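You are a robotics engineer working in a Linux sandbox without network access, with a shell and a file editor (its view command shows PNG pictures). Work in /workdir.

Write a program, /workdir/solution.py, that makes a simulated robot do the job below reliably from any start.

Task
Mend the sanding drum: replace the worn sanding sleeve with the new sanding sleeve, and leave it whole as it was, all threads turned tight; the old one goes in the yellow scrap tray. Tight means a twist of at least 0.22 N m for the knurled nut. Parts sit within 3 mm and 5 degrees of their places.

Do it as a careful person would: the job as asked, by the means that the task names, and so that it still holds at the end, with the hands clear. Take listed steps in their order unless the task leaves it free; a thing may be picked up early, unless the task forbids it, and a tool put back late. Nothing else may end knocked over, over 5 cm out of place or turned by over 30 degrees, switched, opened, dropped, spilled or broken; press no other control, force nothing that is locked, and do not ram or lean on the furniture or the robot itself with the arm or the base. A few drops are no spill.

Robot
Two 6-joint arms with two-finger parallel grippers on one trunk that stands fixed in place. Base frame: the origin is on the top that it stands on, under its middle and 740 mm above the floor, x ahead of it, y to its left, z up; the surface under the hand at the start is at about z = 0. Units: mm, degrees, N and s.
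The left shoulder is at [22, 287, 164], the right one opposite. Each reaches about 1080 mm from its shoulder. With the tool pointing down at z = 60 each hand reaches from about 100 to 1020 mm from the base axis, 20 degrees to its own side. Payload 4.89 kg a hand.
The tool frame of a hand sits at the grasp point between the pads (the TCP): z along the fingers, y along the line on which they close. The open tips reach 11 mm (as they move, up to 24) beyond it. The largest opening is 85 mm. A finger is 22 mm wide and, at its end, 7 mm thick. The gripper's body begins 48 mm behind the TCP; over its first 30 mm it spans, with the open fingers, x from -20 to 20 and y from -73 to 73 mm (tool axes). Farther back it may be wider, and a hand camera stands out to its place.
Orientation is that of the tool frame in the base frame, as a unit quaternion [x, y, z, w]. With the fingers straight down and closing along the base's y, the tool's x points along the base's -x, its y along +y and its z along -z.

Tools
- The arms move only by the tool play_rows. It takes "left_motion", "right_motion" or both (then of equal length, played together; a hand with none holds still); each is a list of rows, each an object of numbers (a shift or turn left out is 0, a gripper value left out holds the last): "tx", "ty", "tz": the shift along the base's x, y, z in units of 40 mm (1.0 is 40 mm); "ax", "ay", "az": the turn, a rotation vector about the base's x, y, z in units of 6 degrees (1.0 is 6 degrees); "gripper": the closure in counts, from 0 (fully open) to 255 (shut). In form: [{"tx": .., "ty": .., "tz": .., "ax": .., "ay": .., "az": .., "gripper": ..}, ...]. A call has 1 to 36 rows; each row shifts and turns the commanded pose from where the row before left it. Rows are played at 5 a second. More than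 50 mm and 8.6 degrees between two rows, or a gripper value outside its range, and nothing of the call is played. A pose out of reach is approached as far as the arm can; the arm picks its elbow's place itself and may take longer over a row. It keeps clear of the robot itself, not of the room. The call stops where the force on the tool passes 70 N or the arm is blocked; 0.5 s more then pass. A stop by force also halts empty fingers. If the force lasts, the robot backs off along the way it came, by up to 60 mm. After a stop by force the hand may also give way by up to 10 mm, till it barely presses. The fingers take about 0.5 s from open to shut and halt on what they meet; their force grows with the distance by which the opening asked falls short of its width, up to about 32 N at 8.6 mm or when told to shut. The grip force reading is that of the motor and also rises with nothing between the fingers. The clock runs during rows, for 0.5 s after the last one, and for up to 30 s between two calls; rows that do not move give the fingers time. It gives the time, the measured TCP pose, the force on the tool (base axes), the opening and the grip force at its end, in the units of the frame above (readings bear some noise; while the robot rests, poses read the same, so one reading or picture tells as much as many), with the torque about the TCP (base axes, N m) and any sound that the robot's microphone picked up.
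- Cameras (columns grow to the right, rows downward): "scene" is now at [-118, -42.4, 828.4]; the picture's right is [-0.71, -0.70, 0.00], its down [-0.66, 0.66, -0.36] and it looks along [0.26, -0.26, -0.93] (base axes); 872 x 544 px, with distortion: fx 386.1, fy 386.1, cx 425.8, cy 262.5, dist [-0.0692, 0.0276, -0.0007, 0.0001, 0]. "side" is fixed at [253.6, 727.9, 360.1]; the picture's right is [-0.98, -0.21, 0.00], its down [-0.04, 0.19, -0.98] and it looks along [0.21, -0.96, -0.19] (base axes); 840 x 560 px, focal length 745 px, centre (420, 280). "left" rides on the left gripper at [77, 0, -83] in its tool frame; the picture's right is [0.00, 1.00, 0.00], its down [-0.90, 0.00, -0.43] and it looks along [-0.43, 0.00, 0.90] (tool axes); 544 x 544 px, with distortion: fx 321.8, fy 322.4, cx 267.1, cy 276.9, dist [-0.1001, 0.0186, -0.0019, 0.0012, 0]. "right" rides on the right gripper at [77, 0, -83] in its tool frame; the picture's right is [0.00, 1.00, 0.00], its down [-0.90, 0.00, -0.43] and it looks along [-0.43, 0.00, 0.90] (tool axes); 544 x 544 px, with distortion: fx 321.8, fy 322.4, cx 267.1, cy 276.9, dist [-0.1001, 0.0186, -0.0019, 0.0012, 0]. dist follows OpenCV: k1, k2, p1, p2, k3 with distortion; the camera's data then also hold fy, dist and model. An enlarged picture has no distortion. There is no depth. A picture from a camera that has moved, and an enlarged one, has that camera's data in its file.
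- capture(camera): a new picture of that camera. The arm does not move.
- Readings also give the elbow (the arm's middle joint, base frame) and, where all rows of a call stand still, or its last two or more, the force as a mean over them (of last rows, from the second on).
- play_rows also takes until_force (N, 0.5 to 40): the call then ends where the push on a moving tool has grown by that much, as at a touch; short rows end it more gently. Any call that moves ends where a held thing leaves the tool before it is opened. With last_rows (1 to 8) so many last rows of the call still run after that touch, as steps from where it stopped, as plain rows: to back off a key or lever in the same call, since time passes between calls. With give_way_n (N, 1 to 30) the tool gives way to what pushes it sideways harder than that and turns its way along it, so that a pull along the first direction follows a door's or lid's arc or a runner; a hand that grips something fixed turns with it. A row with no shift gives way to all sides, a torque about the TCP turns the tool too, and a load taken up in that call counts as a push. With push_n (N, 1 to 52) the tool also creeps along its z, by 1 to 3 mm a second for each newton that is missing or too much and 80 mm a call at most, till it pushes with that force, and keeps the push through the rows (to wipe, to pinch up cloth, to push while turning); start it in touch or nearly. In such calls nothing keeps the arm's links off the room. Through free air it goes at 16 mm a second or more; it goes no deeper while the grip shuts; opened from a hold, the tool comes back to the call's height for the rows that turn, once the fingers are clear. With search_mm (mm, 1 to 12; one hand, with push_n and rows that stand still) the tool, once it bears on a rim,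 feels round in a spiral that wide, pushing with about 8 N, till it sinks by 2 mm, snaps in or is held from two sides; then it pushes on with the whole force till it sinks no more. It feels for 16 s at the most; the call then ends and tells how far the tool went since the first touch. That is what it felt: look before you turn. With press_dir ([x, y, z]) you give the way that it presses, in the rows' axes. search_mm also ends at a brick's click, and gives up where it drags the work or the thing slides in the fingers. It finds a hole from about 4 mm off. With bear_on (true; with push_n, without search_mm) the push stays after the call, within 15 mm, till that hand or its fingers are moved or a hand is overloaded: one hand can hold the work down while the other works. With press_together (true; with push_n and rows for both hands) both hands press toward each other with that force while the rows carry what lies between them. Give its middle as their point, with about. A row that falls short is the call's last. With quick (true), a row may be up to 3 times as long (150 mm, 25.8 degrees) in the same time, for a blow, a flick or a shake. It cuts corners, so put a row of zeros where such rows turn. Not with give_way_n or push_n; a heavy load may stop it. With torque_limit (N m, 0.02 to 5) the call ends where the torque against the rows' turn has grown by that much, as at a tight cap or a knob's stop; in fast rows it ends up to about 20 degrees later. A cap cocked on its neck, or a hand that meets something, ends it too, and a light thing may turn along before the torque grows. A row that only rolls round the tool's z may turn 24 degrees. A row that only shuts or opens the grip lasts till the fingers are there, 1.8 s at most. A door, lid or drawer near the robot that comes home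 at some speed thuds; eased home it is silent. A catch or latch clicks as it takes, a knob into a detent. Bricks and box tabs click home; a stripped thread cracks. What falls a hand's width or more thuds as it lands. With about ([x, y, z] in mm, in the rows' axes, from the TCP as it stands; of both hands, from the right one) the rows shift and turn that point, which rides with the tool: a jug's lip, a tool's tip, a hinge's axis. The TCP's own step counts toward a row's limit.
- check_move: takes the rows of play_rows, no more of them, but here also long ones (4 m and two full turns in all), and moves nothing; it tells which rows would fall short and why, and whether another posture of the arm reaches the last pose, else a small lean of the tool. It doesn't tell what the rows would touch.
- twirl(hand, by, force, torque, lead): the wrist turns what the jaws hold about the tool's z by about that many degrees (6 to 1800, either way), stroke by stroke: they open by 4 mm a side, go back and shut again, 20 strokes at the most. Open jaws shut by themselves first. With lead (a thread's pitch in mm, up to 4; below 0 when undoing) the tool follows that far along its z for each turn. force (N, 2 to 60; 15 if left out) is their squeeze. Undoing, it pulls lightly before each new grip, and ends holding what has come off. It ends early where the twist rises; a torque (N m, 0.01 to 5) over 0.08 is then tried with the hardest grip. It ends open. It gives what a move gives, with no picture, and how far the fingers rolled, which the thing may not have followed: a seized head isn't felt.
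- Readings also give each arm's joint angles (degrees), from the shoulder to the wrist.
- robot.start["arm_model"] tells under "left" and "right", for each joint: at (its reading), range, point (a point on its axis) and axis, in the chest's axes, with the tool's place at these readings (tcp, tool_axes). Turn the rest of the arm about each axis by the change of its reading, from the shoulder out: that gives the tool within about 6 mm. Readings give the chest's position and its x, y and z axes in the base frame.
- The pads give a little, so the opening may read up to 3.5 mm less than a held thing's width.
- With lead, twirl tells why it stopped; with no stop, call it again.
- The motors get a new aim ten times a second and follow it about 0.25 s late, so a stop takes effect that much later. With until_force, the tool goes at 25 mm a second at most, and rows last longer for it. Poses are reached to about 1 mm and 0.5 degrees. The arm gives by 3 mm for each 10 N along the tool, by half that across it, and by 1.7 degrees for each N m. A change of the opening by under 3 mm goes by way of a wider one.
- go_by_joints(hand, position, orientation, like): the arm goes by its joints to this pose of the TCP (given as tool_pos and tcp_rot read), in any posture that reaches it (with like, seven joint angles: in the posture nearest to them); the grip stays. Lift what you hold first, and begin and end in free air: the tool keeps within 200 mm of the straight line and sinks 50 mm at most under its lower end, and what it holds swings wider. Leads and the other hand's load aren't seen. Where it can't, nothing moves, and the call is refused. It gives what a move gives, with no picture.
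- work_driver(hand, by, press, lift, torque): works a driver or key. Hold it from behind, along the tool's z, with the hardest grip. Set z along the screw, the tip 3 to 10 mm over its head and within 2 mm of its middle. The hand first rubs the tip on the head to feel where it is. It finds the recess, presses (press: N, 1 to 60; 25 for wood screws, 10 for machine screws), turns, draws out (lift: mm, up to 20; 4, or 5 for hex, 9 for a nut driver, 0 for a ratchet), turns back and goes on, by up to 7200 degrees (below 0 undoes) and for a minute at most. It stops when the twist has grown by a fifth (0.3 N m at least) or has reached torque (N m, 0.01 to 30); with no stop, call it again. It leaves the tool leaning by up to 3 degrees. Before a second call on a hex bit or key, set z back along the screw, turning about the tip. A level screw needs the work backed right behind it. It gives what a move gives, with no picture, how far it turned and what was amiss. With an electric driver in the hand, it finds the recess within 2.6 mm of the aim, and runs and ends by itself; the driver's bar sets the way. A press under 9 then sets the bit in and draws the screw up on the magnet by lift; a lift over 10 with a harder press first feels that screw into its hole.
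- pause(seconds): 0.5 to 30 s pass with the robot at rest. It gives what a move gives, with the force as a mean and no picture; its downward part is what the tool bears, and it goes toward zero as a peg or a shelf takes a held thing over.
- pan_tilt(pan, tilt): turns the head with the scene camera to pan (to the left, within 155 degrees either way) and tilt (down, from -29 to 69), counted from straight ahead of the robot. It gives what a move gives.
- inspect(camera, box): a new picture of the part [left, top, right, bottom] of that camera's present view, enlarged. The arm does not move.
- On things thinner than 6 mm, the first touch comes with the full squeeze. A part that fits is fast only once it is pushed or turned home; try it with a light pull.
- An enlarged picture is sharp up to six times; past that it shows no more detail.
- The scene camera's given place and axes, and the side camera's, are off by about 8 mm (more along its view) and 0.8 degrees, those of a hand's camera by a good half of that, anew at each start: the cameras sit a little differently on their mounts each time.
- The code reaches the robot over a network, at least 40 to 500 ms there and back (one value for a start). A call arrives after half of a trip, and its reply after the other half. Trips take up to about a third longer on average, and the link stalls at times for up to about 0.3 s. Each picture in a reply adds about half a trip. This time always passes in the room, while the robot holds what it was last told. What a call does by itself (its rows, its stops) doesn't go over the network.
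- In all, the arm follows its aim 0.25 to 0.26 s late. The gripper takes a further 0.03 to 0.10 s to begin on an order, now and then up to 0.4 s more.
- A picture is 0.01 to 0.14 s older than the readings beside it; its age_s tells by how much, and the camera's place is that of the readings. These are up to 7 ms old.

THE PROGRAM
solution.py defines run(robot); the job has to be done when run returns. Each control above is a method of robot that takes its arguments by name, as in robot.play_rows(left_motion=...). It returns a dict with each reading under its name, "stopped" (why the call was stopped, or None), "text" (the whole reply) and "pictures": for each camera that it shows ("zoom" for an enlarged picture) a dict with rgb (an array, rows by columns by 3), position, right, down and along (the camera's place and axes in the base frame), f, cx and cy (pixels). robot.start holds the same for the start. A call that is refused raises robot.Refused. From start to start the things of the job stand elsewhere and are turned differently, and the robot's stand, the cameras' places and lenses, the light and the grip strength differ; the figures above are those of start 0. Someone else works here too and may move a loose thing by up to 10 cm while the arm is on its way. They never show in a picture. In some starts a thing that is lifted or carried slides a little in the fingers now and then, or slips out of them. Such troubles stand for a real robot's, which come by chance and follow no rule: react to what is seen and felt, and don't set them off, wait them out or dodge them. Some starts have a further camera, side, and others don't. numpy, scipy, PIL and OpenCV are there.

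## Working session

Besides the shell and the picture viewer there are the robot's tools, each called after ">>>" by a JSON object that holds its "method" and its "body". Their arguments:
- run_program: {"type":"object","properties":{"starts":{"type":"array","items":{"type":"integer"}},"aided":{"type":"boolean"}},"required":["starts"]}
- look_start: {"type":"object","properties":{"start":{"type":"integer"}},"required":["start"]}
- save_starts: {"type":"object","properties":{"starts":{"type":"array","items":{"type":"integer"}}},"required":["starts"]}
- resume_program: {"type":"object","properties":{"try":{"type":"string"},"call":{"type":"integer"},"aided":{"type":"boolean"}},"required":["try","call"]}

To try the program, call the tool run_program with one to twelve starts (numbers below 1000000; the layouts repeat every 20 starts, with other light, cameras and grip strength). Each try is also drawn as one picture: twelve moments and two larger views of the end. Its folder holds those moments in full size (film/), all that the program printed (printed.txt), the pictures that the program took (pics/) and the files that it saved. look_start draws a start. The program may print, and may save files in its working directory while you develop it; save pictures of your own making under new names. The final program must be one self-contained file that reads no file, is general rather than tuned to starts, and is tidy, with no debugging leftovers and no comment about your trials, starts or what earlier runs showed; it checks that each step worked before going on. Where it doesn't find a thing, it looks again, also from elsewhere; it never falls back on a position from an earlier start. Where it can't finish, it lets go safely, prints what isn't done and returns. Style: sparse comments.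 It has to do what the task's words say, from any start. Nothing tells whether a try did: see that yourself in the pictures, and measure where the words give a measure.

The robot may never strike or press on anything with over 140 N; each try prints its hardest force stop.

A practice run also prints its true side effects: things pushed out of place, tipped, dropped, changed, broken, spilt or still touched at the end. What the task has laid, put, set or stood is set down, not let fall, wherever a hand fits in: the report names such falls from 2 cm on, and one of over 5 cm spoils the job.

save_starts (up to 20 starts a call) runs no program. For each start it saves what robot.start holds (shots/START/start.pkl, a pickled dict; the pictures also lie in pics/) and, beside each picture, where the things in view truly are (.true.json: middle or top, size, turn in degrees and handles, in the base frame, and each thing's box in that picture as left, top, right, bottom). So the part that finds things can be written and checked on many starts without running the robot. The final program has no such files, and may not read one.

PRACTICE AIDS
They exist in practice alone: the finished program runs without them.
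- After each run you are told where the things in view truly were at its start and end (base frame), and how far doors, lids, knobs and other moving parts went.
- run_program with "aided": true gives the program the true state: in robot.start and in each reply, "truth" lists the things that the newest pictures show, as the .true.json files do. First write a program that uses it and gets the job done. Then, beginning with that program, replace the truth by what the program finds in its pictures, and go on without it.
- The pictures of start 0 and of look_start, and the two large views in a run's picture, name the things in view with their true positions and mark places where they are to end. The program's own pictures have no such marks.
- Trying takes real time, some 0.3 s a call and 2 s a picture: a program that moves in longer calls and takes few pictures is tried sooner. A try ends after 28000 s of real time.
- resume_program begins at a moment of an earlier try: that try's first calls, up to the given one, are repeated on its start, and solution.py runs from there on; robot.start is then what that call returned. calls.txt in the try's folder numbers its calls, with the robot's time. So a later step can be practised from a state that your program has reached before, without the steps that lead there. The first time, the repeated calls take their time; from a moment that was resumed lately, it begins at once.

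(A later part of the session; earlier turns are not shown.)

View /workdir/v/scene_0.png

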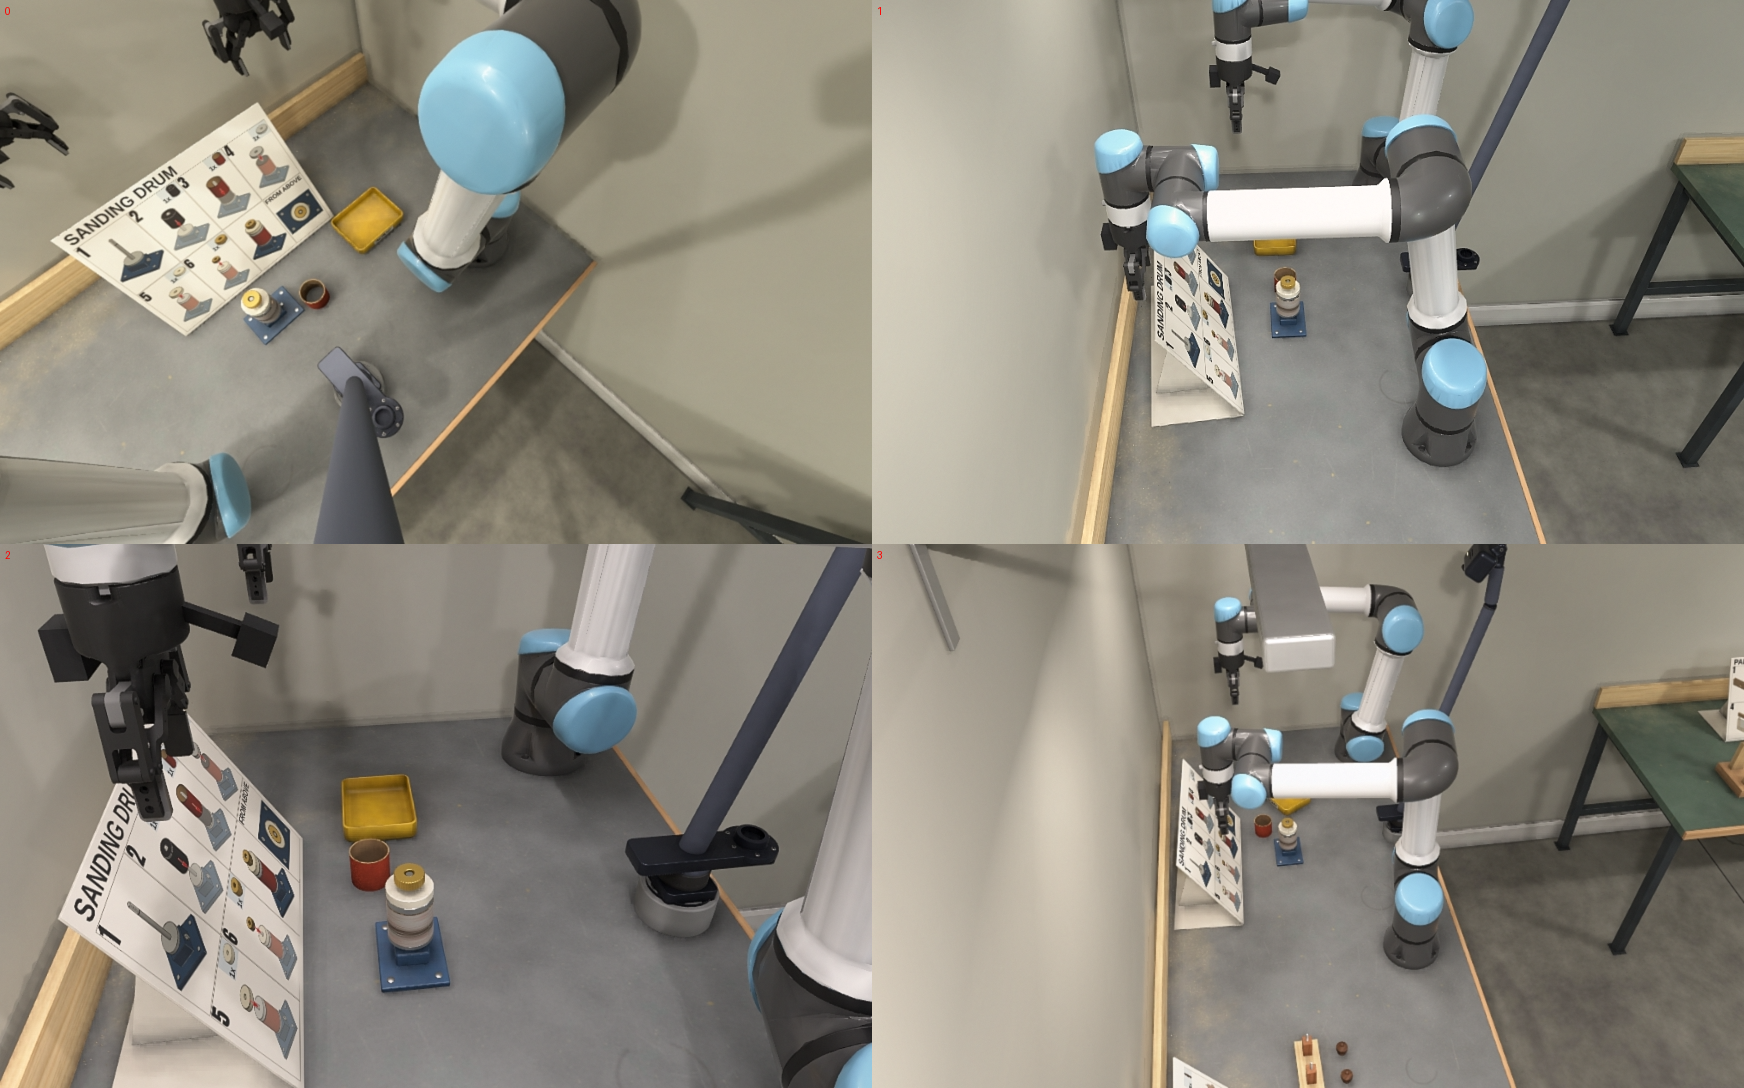

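View /workdir/v/scene_4.png

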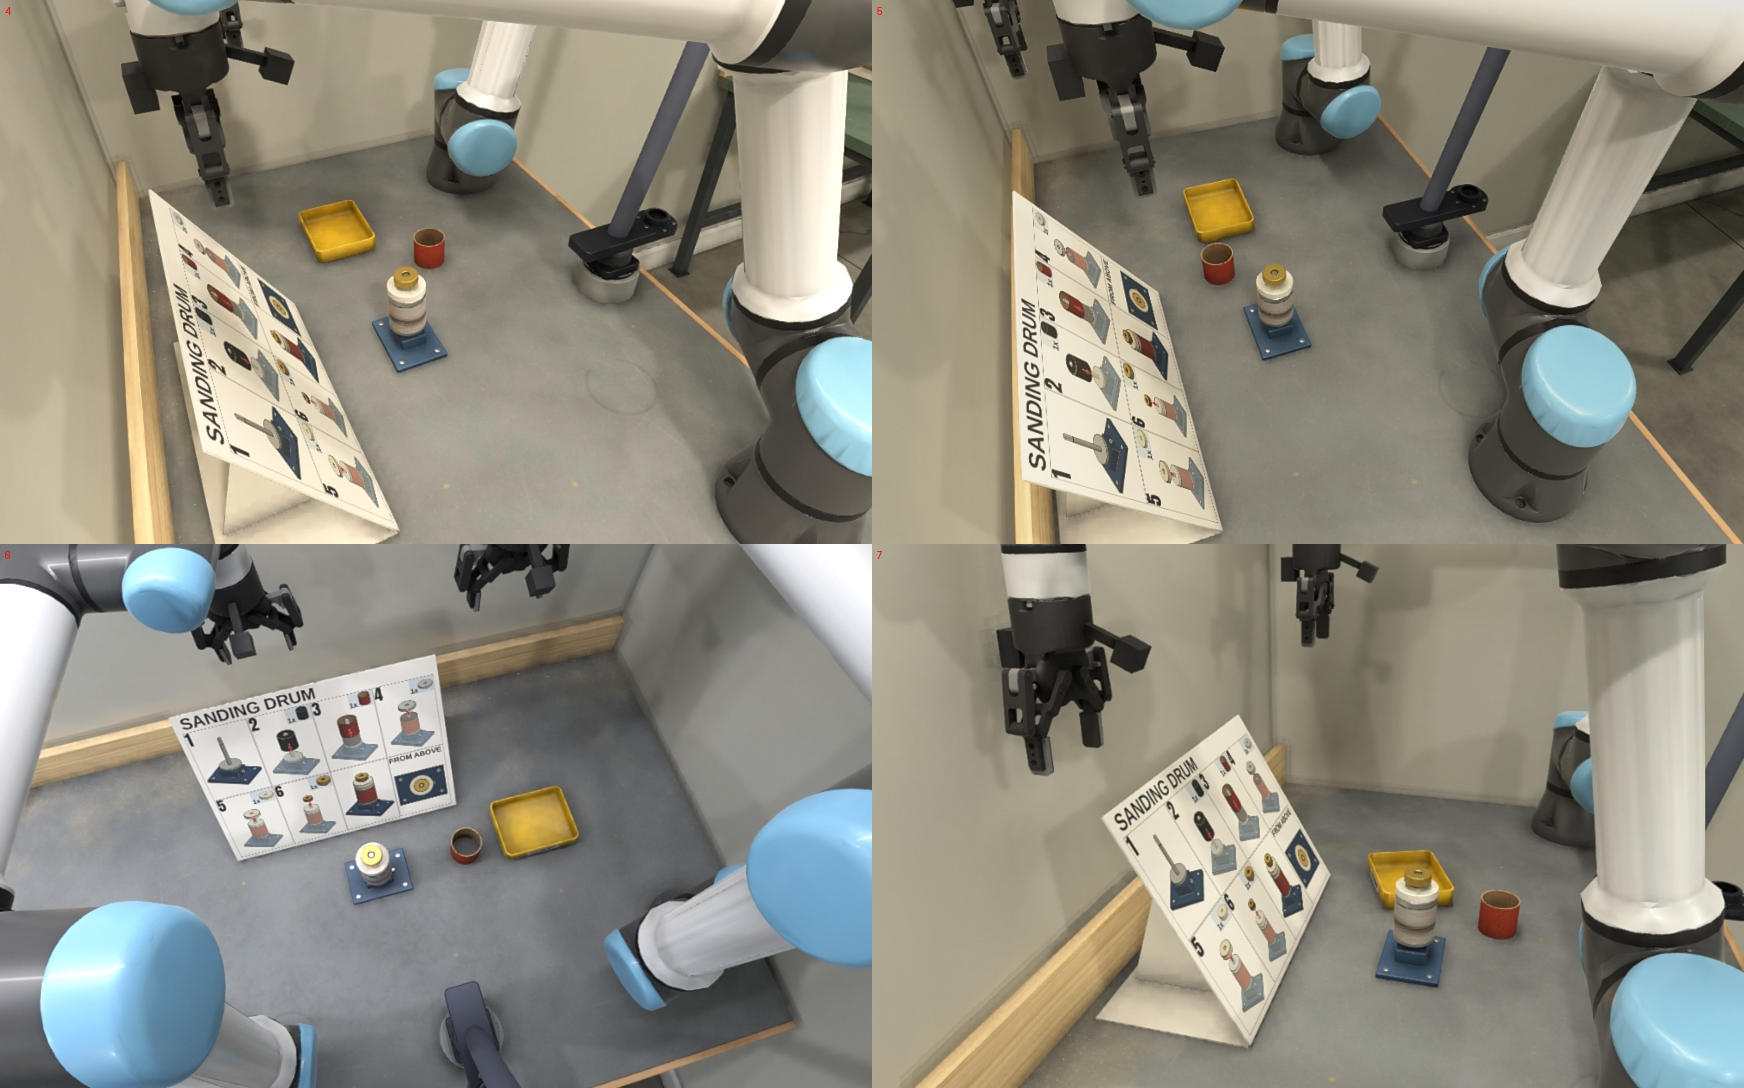

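View /workdir/v/scene_8.png

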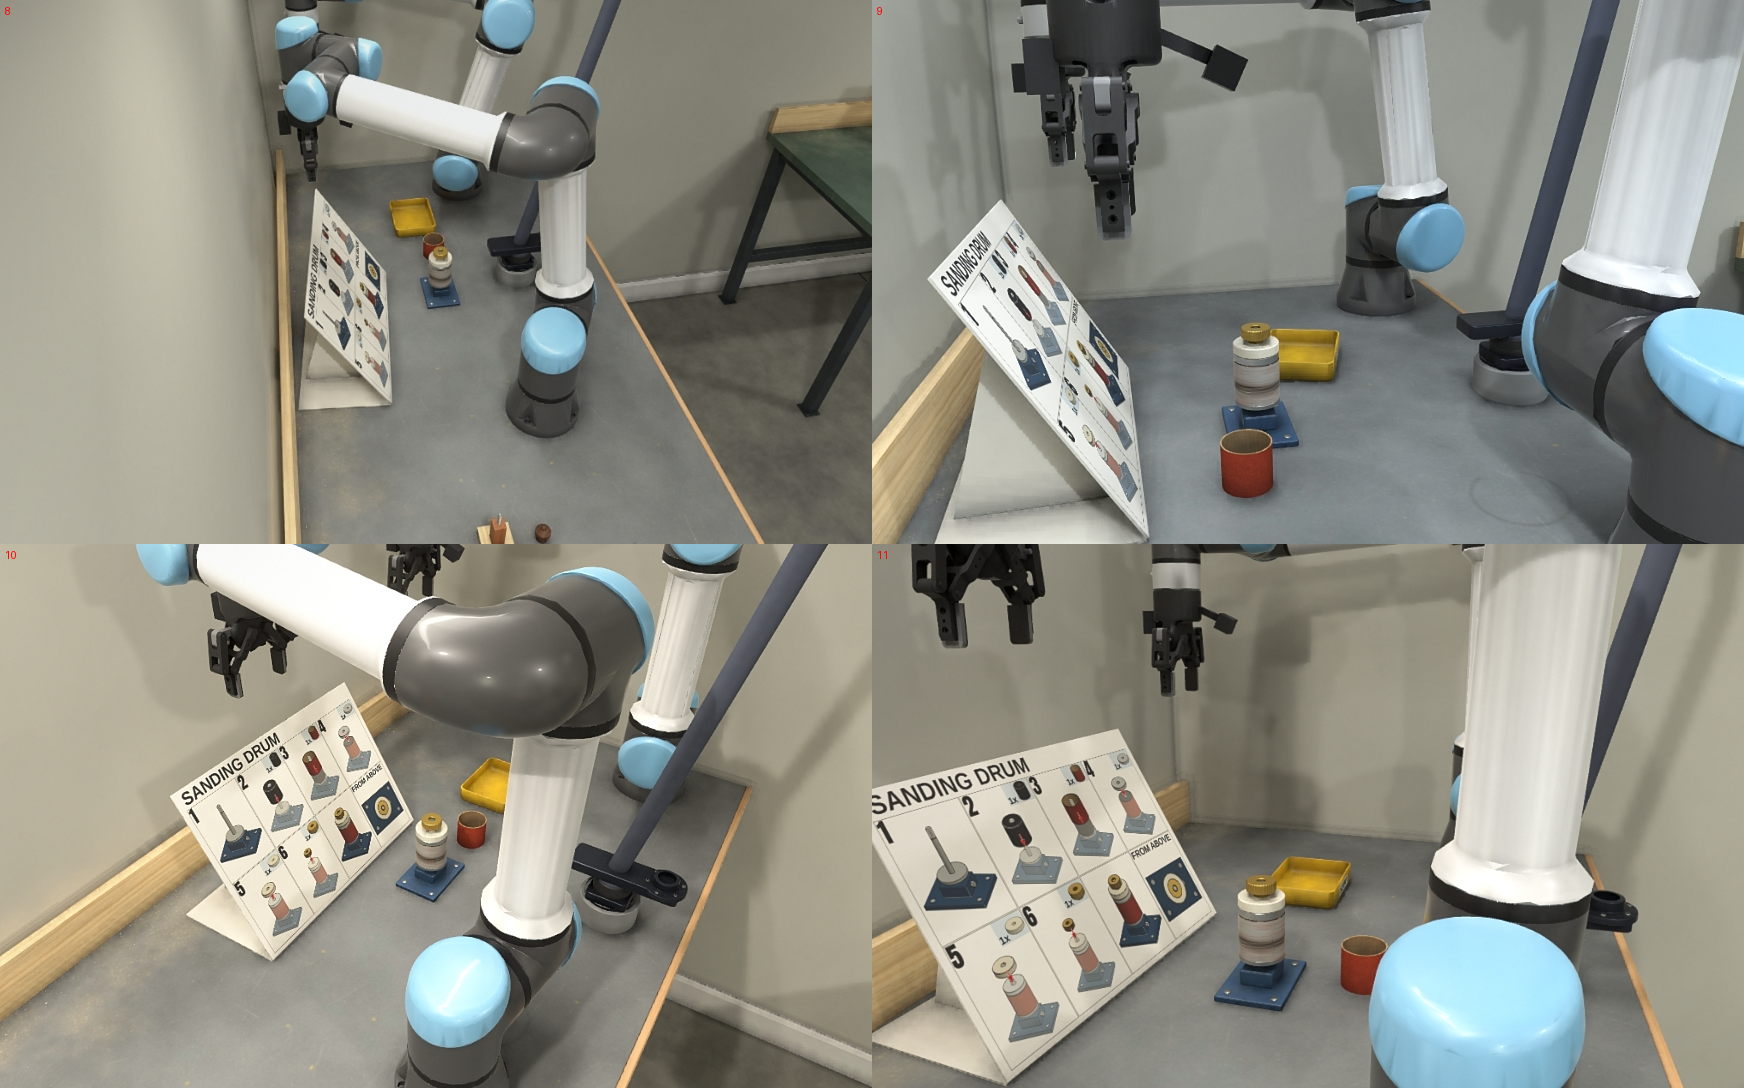

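View /workdir/v/scene_16.png

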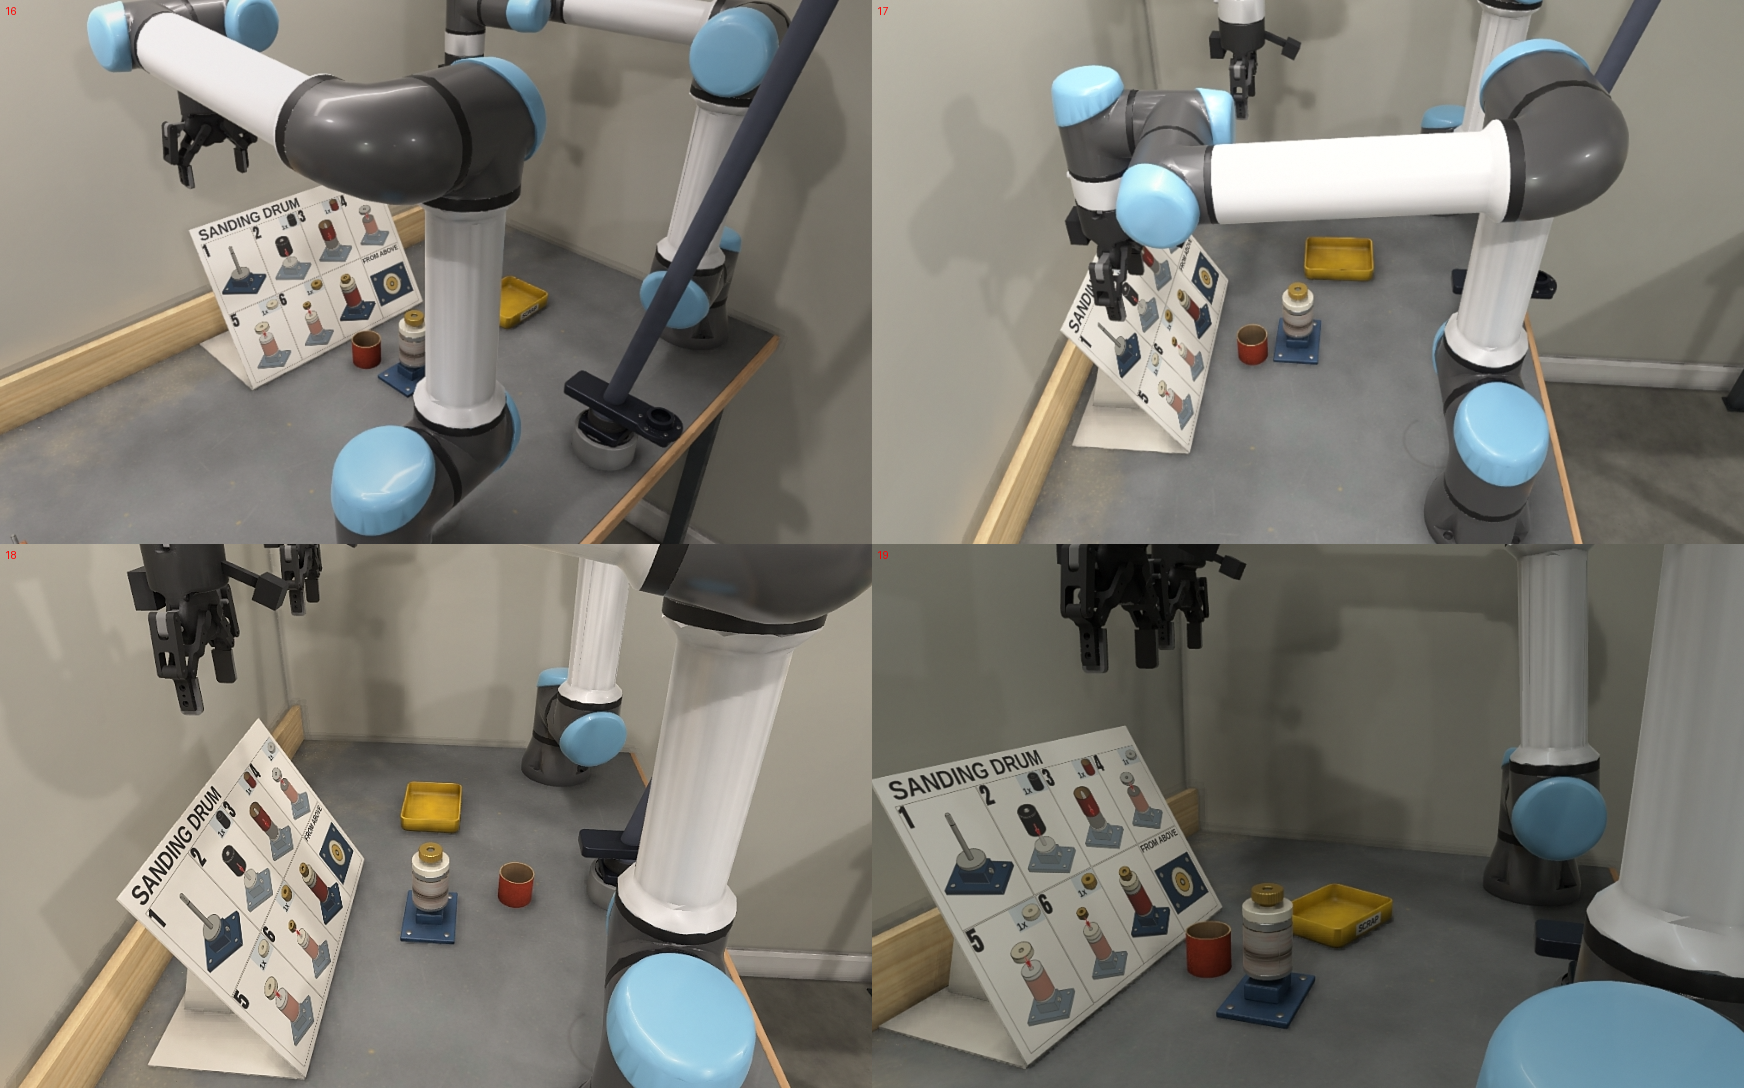

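```bash
cd /workdir; cat > solution.py <<'EOF'
import numpy as np, pickle
from scipy.spatial.transform import Rotation as Rot
DOWN = Rot.from_quat([0,1,0,0])
class Arm:
    def __init__(s, robot, side):
        s.r, s.side, s.last = robot, side, robot.start
    @property
    def pos(s): return np.array(s.last[s.side+'_tool_pos'], float)
    @property
    def rot(s): return Rot.from_quat(s.last[s.side+'_tcp_rot'])
    def rows(s, rows, **k):
        s.last = s.r.play_rows(**{s.side+'_motion': rows}, **k); return s.last
    def move(s, p, R=None, step=40, grip=None, **k):
        d = np.array(p,float)-s.pos
        w = np.zeros(3) if R is None else np.degrees((R*s.rot.inv()).as_rotvec())
        n = max(1,int(np.ceil(max(np.linalg.norm(d)/step, np.linalg.norm(w)/8))))
        row = dict(zip(('tx','ty','tz','ax','ay','az'), map(float, np.r_[d/40/n, w/6/n])))
        if grip is not None: row['gripper']=grip
        return s.rows([row]*n, **k)
def ori(yaw=0,pitch=0): return Rot.from_euler('z',yaw,degrees=True)*Rot.from_euler('y',pitch,degrees=True)*DOWN
def run(robot):
    T={t['name']:t for t in robot.start['truth']}
    print(robot.start['truth'])
    L,R=Arm(robot,'left'),Arm(robot,'right')
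    r=L.move([450,400,380]); print(r['text'], list(r), list(r['pictures']))
    R.move([230,-80,340],ori())
    r=robot.capture(camera='right'); print(r['text'], list(r))
    c=np.array(T['knurled nut']['centre'])
    R.move([c[0]-20,c[1]-40,300],ori(0,-20))
    robot.capture(camera='right')
    robot.inspect(camera='right',box=[0,100,272,372])
    robot.inspect(camera='right',box=[272,100,544,372])
    R.move([c[0],c[1],200],ori())
    robot.capture(camera='right')
    r=robot.inspect(camera='right',box=[187,170,347,330]); print(r['text'],{k:(v if k!='rgb' else v.shape) for k,v in r['pictures']['zoom'].items()})
    R.move([c[0],c[1]-50,200],ori(90))
    R.move([c[0],c[1]-50,130],Rot.from_euler('z',90,degrees=True)*ori(0,-35))
    print(R.last['text'])
    robot.capture(camera='right')
    robot.inspect(camera='right',box=[147,190,387,430])
    R.move([c[0],c[1]-50,200],ori(90))
    for g in (0,50,80,100,130,160,200,255):
        r=R.rows([{'gripper':g}]); print(g,r['right_grip_width'],r['right_finger_force'],r['t'])
EOF
```

```text
(no output)
```

>>> {"method": "run_program", "body": {"starts": [2], "aided": true}}

```text
start 2: the program ran to its end; ended at 25 s after 23 calls; force stops 0; side effects: none; picture: runs/002_start2/film.png
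truly, at the start (base frame, mm): new sanding sleeve middle [390.0, -116.0, 25.0], turned -114.0 degrees; pressure plate middle [350.0, 32.0, 97.0], turned -90.0 degrees; guide disc middle [350.0, 32.0, 107.0], turned -90.0 degrees; knurled nut middle [350.0, 32.0, 122.0], turned -90.0 degrees; worn sanding sleeve middle [350.0, 32.0, 67.0], turned -90.0 degrees; drum scrap top [370.0, -268.0, 4.0], turned -90.0 degrees; leaflet middle [577.0, -2.0, 133.0], turned -88.0 degrees; yellow scrap tray middle [370.0, -268.0, 15.0], turned -90.0 degrees
truly, at the end (base frame, mm): rubber drum middle [350.0, 32.0, 67.0], turned -90.0 degrees; new sanding sleeve middle [390.0, -116.0, 25.0], turned -114.0 degrees; pressure plate middle [350.0, 32.0, 97.0], turned -90.0 degrees; guide disc middle [350.0, 32.0, 107.0], turned -90.0 degrees; knurled nut middle [350.0, 32.0, 122.0], turned -90.0 degrees; worn sanding sleeve middle [350.0, 32.0, 67.0], turned -90.0 degrees; drum scrap top [370.0, -268.0, 4.0], turned -90.0 degrees; leaflet middle [577.0, -2.0, 133.0], turned -88.0 degrees; yellow scrap tray middle [370.0, -268.0, 15.0], turned -90.0 degrees
 30.0], 'yaw': -90.0, 'tilt': 0, 'foot_top_z': [0.0, 30.0]}]
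t: 2.1
left_tool_pos: [449.7, 401.3, 380.6]
left_tcp_rot: [0.0, 1.0, -0.003, 0.002]
left_wrist_force: [0.0, -0.2, -0.4]
left_moment: [0.03, 0.01, 0.03]
left_grip_width: 85.3
left_finger_force: 0.0
left_joint angles: [-17.5, -16.8, 0.0, 99.2, 82.5, 89.7, -17.5]
left_elbow: [-54.4, 377.1, 568.9]
right_tool_pos: [500.8, -252.9, 373.4]
right_tcp_rot: [0.0, 1.0, 0.0, 0.0]
right_wrist_force: [-0.7, 0.1, 0.8]
right_moment: [0.03, -0.03, -0.01]
right_grip_width: 85.1
right_finger_force: 0.1
right_joint angles: [4.2, -5.3, 0.0, 91.1, 85.9, 90.0, 4.2]
right_elbow: [19.2, -417.0, 587.8]
left joints allow a turn about the tool's z of: [150.0, -190.0]
chest position: [-0.0, -0.1, 163.9]
chest axes: [[1.0, 0.0001, 0.0], [-0.0001, 1.0, 0.0], [0.0, 0.0, 1.0]] ['stopped', 'text', 't', 'left_tool_pos', 'left_tcp_rot', 'left_wrist_force', 'left_moment', 'left_grip_width', 'left_finger_force', 'left_joint angles', 'left_elbow', 'right_tool_pos', 'right_tcp_rot', 'right_wrist_force', 'right_moment', 'right_grip_width', 'right_finger_force', 'right_joint angles', 'right_elbow', "left joints allow a turn about the tool's z of", 'chest position', 'chest axes', 'truth', 'pictures'] []
taken ['stopped', 'text', 'taken', 'truth', 'pictures']
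3.35 times; it has an f, cx and cy of its own {'position': array([272.4,  30.3, 283.5]), 'right': array([-3.8e-03,  1.0e+00,  4.0e-04]), 'down': array([0.9023, 0.0032, 0.4311]), 'along': array([ 0.4311,  0.002 , -0.9023]), 'f': 1077.0, 'cx': 272.7, 'cy': 363.6, 'age_s': 0.091, 'rgb': (544, 544, 3)}
t: 13.9
left_tool_pos: [450.1, 400.9, 380.7]
left_tcp_rot: [0.0, 1.0, 0.0, 0.0]
left_wrist_force: [-0.3, 0.1, -0.3]
left_moment: [0.03, -0.02, 0.05]
left_grip_width: 85.3
left_finger_force: 0.0
left_joint angles: [-17.3, -16.7, 0.0, 99.1, 82.5, 90.0, -17.3]
left_elbow: [-55.1, 375.0, 572.6]
right_tool_pos: [350.2, -17.3, 130.4]
right_tcp_rot: [0.676, -0.673, -0.212, -0.212]
right_wrist_force: [0.5, 0.3, -0.1]
right_moment: [0.01, 0.02, 0.01]
right_grip_width: 85.1
right_finger_force: 0.0
right_joint angles: [22.4, 0.6, 0.0, 136.3, 151.6, 58.0, -63.7]
right_elbow: [64.4, -411.8, 587.8]
right joints allow a turn about the tool's z of: [230.0, -110.0]
chest position: [-0.0, -0.1, 163.9]
chest axes: [[1.0, -0.0001, 0.0], [0.0001, 1.0, 0.0], [0.0, 0.0, 1.0]]
0 85.1 0.0 17.0
50 68.1 0.0 18.5
80 58.0 0.0 19.6
100 52.0 0.1 20.7
130 42.1 0.1 21.8
160 32.4 0.0 22.9
200 18.4 0.0 23.9
255 0.0 23.2 25.0
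```

```bash
cd /workdir; ls runs/002_start2 runs/002_start2/pics; cat runs/002_start2/calls.txt | cut -c1-150; head -c 2500 runs/002_start2/printed.txt | grep -o "{'name': 'rubber[^}]*}"; grep -h -o '{"name": "rubber[^}]*}' -r runs/002_start2/pics | head -2
```

```text
runs/002_start2:
calls.txt
film
film.png
pics
printed.txt
solution.py

runs/002_start2/pics:
000_left.json
000_left.png
000_right.json
000_right.png
000_scene.json
000_scene.png
000_side.json
000_side.png
003_right.json
003_right.png
006_right.json
006_right.png
007_zoom.json
007_zoom.png
008_zoom.json
008_zoom.png
010_right.json
010_right.png
011_zoom.json
011_zoom.png
015_right.json
015_right.png
016_zoom.json
016_zoom.png
1 2.1 s play_rows
2 4.6 s play_rows
3 4.8 s capture
4 6.4 s play_rows
5 6.5 s capture
6 6.8 s inspect
7 7.1 s inspect
8 8.5 s play_rows
9 8.7 s capture
10 9.0 s inspect
11 12.2 s play_rows
12 13.9 s play_rows
13 14.0 s capture
14 14.3 s inspect
15 16.1 s play_rows
16 17.0 s play_rows
17 18.5 s play_rows
18 19.6 s play_rows
19 20.7 s play_rows
20 21.8 s play_rows
21 22.9 s play_rows
22 23.9 s play_rows
23 25.0 s play_rows
```

```bash
cd /workdir; cat > mont.py <<'EOF'
import sys
from PIL import Image, ImageDraw
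def mont(files,out,cols=3,size=None):
    ims=[Image.open(f).convert('RGB') for f in files]
    if size: ims=[i.resize((size,int(size*i.height/i.width)),Image.LANCZOS) for i in ims]
    w=max(i.width for i in ims);h=max(i.height for i in ims)
    rows=(len(ims)+cols-1)//cols
    W=Image.new('RGB',(w*min(cols,len(ims)),h*rows))
    for k,(i,f) in enumerate(zip(ims,files)):
        ImageDraw.Draw(i).text((3,3),'/'.join(f.split('/')[-3:]).replace('pics/',''),fill='red')
        W.paste(i,((k%cols)*w,(k//cols)*h))
    W.save(out)
if __name__=='__main__':
    mont(sys.argv[4:],sys.argv[1],int(sys.argv[2]),int(sys.argv[3]) or None)
EOF
p=runs/002_start2/pics; python3 mont.py v/a.png 3 0 $p/003_right.png $p/007_zoom.png $p/008_zoom.png $p/010_right.png $p/011_zoom.png $p/016_zoom.png
```

```text
(no output)
```

View /workdir/v/a.png

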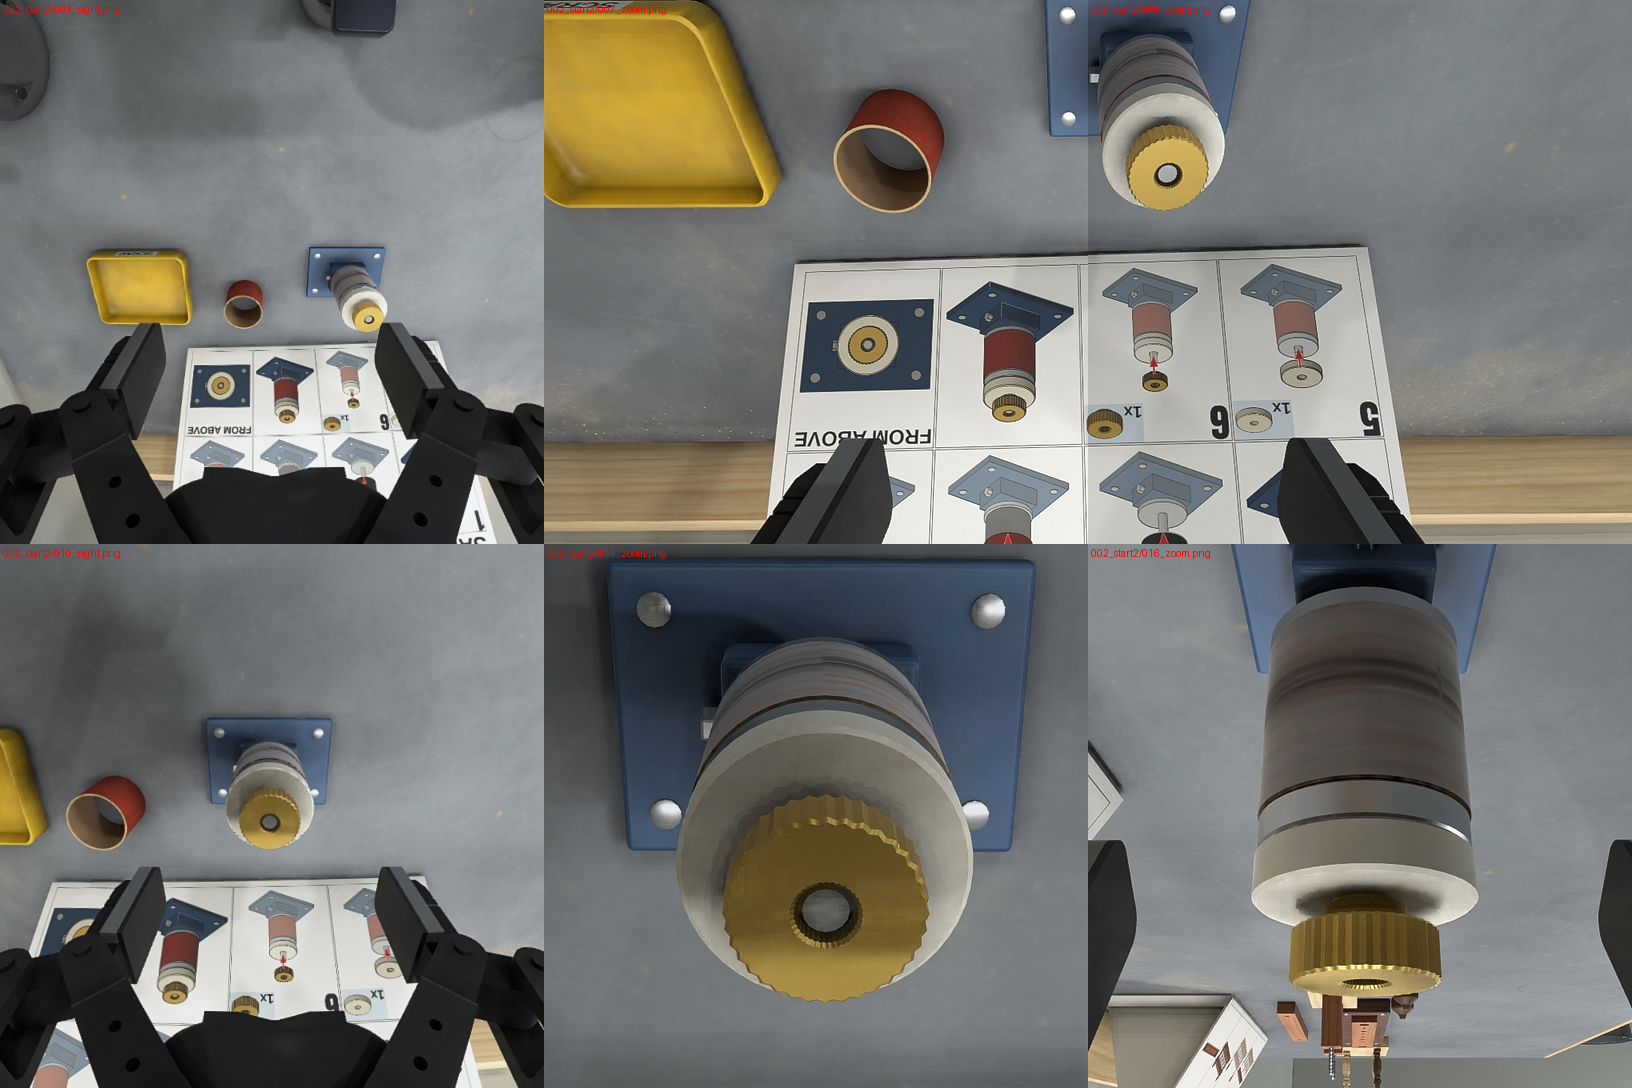

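```bash
cd /workdir; cat > devlib.py <<'EOF'
import numpy as np, pickle
from scipy.spatial.transform import Rotation as Rot
DOWN = Rot.from_quat([0,1,0,0])
def brief(r,side='right'):
    skip=('left_','right_','chest','t:','head','right joints','left joints')
    extra=[l for l in r['text'].split('\n') if not l.startswith(skip)]
    R=Rot.from_quat(r[side+'_tcp_rot']); e=np.round((R*DOWN.inv()).as_euler('xyz',degrees=True),1)
    return f"t={r['t']} p={r[side+'_tool_pos']} e={e.tolist()} F={r[side+'_wrist_force']} M={r[side+'_moment']} w={r[side+'_grip_width']} ff={r[side+'_finger_force']} stop={r['stopped']} {extra}"
class Arm:
    def __init__(s, robot, side):
        s.r, s.side, s.last = robot, side, robot.start
    @property
    def pos(s): return np.array(s.last[s.side+'_tool_pos'], float)
    @property
    def rot(s): return Rot.from_quat(s.last[s.side+'_tcp_rot'])
    def call(s,name,**k):
        s.last=getattr(s.r,name)(**k); print(name,{a:b for a,b in k.items() if 'motion' not in a},brief(s.last,s.side)); return s.last
    def rows(s, rows, **k):
        return s.call('play_rows',**{s.side+'_motion': rows}, **k)
    def move(s, p, R=None, step=40, grip=None, still=0, **k):
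        d = np.array(p,float)-s.pos
        w = np.zeros(3) if R is None else np.degrees((R*s.rot.inv()).as_rotvec())
        n = max(1,int(np.ceil(max(np.linalg.norm(d)/step, np.linalg.norm(w)/8))))
        row = dict(zip(('tx','ty','tz','ax','ay','az'), map(float, np.r_[d/40/n, w/6/n])))
        if grip is not None: row['gripper']=grip
        return s.rows([row]*n+[{'tx':0}]*still, **k)
    def grip(s,g): return s.rows([{'gripper':g}])
def ori(yaw=0,pitch=0): return Rot.from_euler('z',yaw,degrees=True)*Rot.from_euler('y',pitch,degrees=True)*DOWN
def tr(r,name):
    for t in r.get('truth',[]):
        if t['name']==name: return t
EOF
cat > solution.py <<'EOF'
from devlib import *
def run(robot):
    T={t['name']:t for t in robot.start['truth']}
    L,R=Arm(robot,'left'),Arm(robot,'right')
    L.move([450,400,380])
    c=np.array(T['knurled nut']['centre'])
    R.move([c[0],c[1],340],ori())
    R.move([c[0],c[1],180],ori(),grip=100,still=2)
    R.move([c[0],c[1],139],ori(),still=2)
    robot.capture(camera='right')
    R.grip(255)
    R.rows([{'tx':0}]*3)
    for k in range(3):
        R.call('twirl',hand='right',by=-360,force=40,lead=-1.25,torque=1.0)
        r=robot.capture(camera='right'); print(tr(r,'knurled nut'))
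EOF
```

```text
(no output)
```

>>> {"method": "run_program", "body": {"starts": [2], "aided": true}}

```text
start 2: the program crashed; ended at 0 s after 0 calls; force stops 0; side effects: none; picture: runs/003_start2/film.png
truly, at the start (base frame, mm): new sanding sleeve middle [390.0, -116.0, 25.0], turned -114.0 degrees; pressure plate middle [350.0, 32.0, 97.0], turned -90.0 degrees; guide disc middle [350.0, 32.0, 107.0], turned -90.0 degrees; knurled nut middle [350.0, 32.0, 122.0], turned -90.0 degrees; worn sanding sleeve middle [350.0, 32.0, 67.0], turned -90.0 degrees; drum scrap top [370.0, -268.0, 4.0], turned -90.0 degrees; leaflet middle [577.0, -2.0, 133.0], turned -88.0 degrees; yellow scrap tray middle [370.0, -268.0, 15.0], turned -90.0 degrees
truly, at the end (base frame, mm): new sanding sleeve middle [390.0, -116.0, 25.0], turned -114.0 degrees; pressure plate middle [350.0, 32.0, 97.0], turned -90.0 degrees; guide disc middle [350.0, 32.0, 107.0], turned -90.0 degrees; knurled nut middle [350.0, 32.0, 122.0], turned -90.0 degrees; worn sanding sleeve middle [350.0, 32.0, 67.0], turned -90.0 degrees; drum scrap top [370.0, -268.0, 4.0], turned -90.0 degrees; leaflet middle [577.0, -2.0, 133.0], turned -88.0 degrees; yellow scrap tray middle [370.0, -268.0, 15.0], turned -90.0 degrees
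Traceback (most recent call last):
  File "solution.py", line 1, in <module>
    from devlib import *
ModuleNotFoundError: No module named 'devlib'
```

```bash
cd /workdir; cat $(ls -d runs/* | tail -1)/printed.txt
```

```text
Traceback (most recent call last):
  File "solution.py", line 1, in <module>
    from devlib import *
ModuleNotFoundError: No module named 'devlib'
```

```bash
cd /workdir; tail -n +2 solution.py > exp.py; cat devlib.py exp.py > solution.py
```

```text
(no output)
```

>>> {"method": "run_program", "body": {"starts": [2], "aided": true}}

```text
start 2: the program ran to its end; ended at 103 s after 13 calls; force stops 0; side effects: none; picture: runs/004_start2/film.png
truly, at the start (base frame, mm): new sanding sleeve middle [390.0, -116.0, 25.0], turned -114.0 degrees; pressure plate middle [350.0, 32.0, 97.0], turned -90.0 degrees; guide disc middle [350.0, 32.0, 107.0], turned -90.0 degrees; knurled nut middle [350.0, 32.0, 122.0], turned -90.0 degrees; worn sanding sleeve middle [350.0, 32.0, 67.0], turned -90.0 degrees; drum scrap top [370.0, -268.0, 4.0], turned -90.0 degrees; leaflet middle [577.0, -2.0, 133.0], turned -88.0 degrees; yellow scrap tray middle [370.0, -268.0, 15.0], turned -90.0 degrees
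truly, at the end (base frame, mm): new sanding sleeve middle [390.0, -116.0, 25.0], turned -114.0 degrees; pressure plate middle [350.0, 32.0, 97.0], turned -90.0 degrees; guide disc middle [350.0, 32.0, 107.0], turned -90.0 degrees; knurled nut middle [350.0, 32.0, 126.0], turned -90.0 degrees; worn sanding sleeve middle [350.0, 32.0, 67.0], turned -90.0 degrees; drum scrap top [370.0, -268.0, 4.0], turned -90.0 degrees; leaflet middle [577.0, -2.0, 133.0], turned -88.0 degrees; yellow scrap tray middle [370.0, -268.0, 15.0], turned -90.0 degrees
play_rows {} t=2.1 p=[449.8, 401.3, 380.4] e=[-0.3, -0.2, 0.0] F=[0.1, -0.3, -0.3] M=[0.04, 0.02, 0.03] w=85.3 ff=0.0 stop=None []
play_rows {} t=4.8 p=[348.0, 29.9, 341.5] e=[-0.1, 0.0, 0.0] F=[0.0, 1.1, 0.1] M=[-0.01, 0.02, 0.0] w=85.1 ff=0.0 stop=None []
play_rows {} t=6.9 p=[351.5, 33.4, 178.3] e=[0.0, 0.0, 0.0] F=[0.1, -0.3, -0.4] M=[-0.01, -0.01, 0.0] w=52.1 ff=0.0 stop=None []
play_rows {} t=8.2 p=[349.8, 31.4, 139.7] e=[0.0, 0.0, 0.0] F=[-0.2, 0.1, -0.3] M=[-0.02, 0.0, 0.0] w=52.1 ff=0.0 stop=None []
play_rows {} t=9.7 p=[350.0, 32.0, 140.1] e=[0.0, 0.0, 0.0] F=[-0.6, -1.4, 3.5] M=[0.1, 0.08, -0.06] w=34.3 ff=30.8 stop=None []
play_rows {} t=11.0 p=[350.0, 32.0, 140.1] e=[0.0, 0.0, 0.0] F=[-0.5, -0.4, 2.7] M=[0.05, 0.04, -0.02] w=34.3 ff=31.3 stop=None []
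twirl {'hand': 'right', 'by': -360, 'force': 40, 'lead': -1.25, 'torque': 1.0} t=35.1 p=[350.4, 32.1, 141.8] e=[0.3, 0.1, 179.5] F=[-0.2, 0.6, 0.5] M=[-0.03, -0.01, 0.02] w=51.1 ff=0.1 stop=None ['fingers rolled: -360.0', 'strokes: 3']
{'name': 'knurled nut', 'centre': [350.0, 32.0, 123.0], 'size': [34.0, 34.0, 18.0], 'yaw': -90.0, 'tilt': 0, 'foot_top_z': [114.0, 132.0]}
twirl {'hand': 'right', 'by': -360, 'force': 40, 'lead': -1.25, 'torque': 1.0} t=69.1 p=[349.8, 32.1, 143.7] e=[-0.2, -0.0, 179.4] F=[0.3, -0.2, 0.1] M=[0.0, 0.02, -0.01] w=51.1 ff=0.0 stop=None ['fingers rolled: -360.0', 'strokes: 3']
{'name': 'knurled nut', 'centre': [350.0, 32.0, 125.0], 'size': [34.0, 34.0, 18.0], 'yaw': -90.0, 'tilt': 0, 'foot_top_z': [116.0, 134.0]}
twirl {'hand': 'right', 'by': -360, 'force': 40, 'lead': -1.25, 'torque': 1.0} t=103.0 p=[350.0, 32.1, 146.0] e=[0.2, -0.3, 179.3] F=[-0.3, 0.2, 0.6] M=[0.01, 0.0, -0.01] w=51.1 ff=0.2 stop=None ['fingers rolled: -360.0', 'strokes: 3']
{'name': 'knurled nut', 'centre': [350.0, 32.0, 126.0], 'size': [34.0, 34.0, 18.0], 'yaw': -90.0, 'tilt': 0, 'foot_top_z': [117.0, 135.0]}
```

```bash
cd /workdir; cat $(ls -d runs/* | tail -1)/printed.txt
```

```text
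play_rows {} t=2.1 p=[449.8, 401.3, 380.4] e=[-0.3, -0.2, 0.0] F=[0.1, -0.3, -0.3] M=[0.04, 0.02, 0.03] w=85.3 ff=0.0 stop=None []
play_rows {} t=4.8 p=[348.0, 29.9, 341.5] e=[-0.1, 0.0, 0.0] F=[0.0, 1.1, 0.1] M=[-0.01, 0.02, 0.0] w=85.1 ff=0.0 stop=None []
play_rows {} t=6.9 p=[351.5, 33.4, 178.3] e=[0.0, 0.0, 0.0] F=[0.1, -0.3, -0.4] M=[-0.01, -0.01, 0.0] w=52.1 ff=0.0 stop=None []
play_rows {} t=8.2 p=[349.8, 31.4, 139.7] e=[0.0, 0.0, 0.0] F=[-0.2, 0.1, -0.3] M=[-0.02, 0.0, 0.0] w=52.1 ff=0.0 stop=None []
play_rows {} t=9.7 p=[350.0, 32.0, 140.1] e=[0.0, 0.0, 0.0] F=[-0.6, -1.4, 3.5] M=[0.1, 0.08, -0.06] w=34.3 ff=30.8 stop=None []
play_rows {} t=11.0 p=[350.0, 32.0, 140.1] e=[0.0, 0.0, 0.0] F=[-0.5, -0.4, 2.7] M=[0.05, 0.04, -0.02] w=34.3 ff=31.3 stop=None []
twirl {'hand': 'right', 'by': -360, 'force': 40, 'lead': -1.25, 'torque': 1.0} t=35.1 p=[350.4, 32.1, 141.8] e=[0.3, 0.1, 179.5] F=[-0.2, 0.6, 0.5] M=[-0.03, -0.01, 0.02] w=51.1 ff=0.1 stop=None ['fingers rolled: -360.0', 'strokes: 3']
{'name': 'knurled nut', 'centre': [350.0, 32.0, 123.0], 'size': [34.0, 34.0, 18.0], 'yaw': -90.0, 'tilt': 0, 'foot_top_z': [114.0, 132.0]}
twirl {'hand': 'right', 'by': -360, 'force': 40, 'lead': -1.25, 'torque': 1.0} t=69.1 p=[349.8, 32.1, 143.7] e=[-0.2, -0.0, 179.4] F=[0.3, -0.2, 0.1] M=[0.0, 0.02, -0.01] w=51.1 ff=0.0 stop=None ['fingers rolled: -360.0', 'strokes: 3']
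{'name': 'knurled nut', 'centre': [350.0, 32.0, 125.0], 'size': [34.0, 34.0, 18.0], 'yaw': -90.0, 'tilt': 0, 'foot_top_z': [116.0, 134.0]}
twirl {'hand': 'right', 'by': -360, 'force': 40, 'lead': -1.25, 'torque': 1.0} t=103.0 p=[350.0, 32.1, 146.0] e=[0.2, -0.3, 179.3] F=[-0.3, 0.2, 0.6] M=[0.01, 0.0, -0.01] w=51.1 ff=0.2 stop=None ['fingers rolled: -360.0', 'strokes: 3']
{'name': 'knurled nut', 'centre': [350.0, 32.0, 126.0], 'size': [34.0, 34.0, 18.0], 'yaw': -90.0, 'tilt': 0, 'foot_top_z': [117.0, 135.0]}
```

```bash
cd /workdir; cat > exp.py <<'EOF'
def run(robot):
    R=Arm(robot,'right')
    R.last=robot.pause(seconds=0.5)
    for k in range(6):
        r=R.call('twirl',hand='right',by=-720,force=20,lead=-1.25)
        q=robot.capture(camera='right'); print(tr(q,'knurled nut'))
        if r['right_grip_width']<40: break
    R.move(R.pos+[0,0,20],still=2,step=10)
    q=robot.capture(camera='right'); print(tr(q,'knurled nut'))
    robot.inspect(camera='right',box=[147,190,387,430])
    robot.inspect(camera='scene',box=[350,290,470,410])
EOF
cat devlib.py exp.py > solution.py
```

```text
(no output)
```

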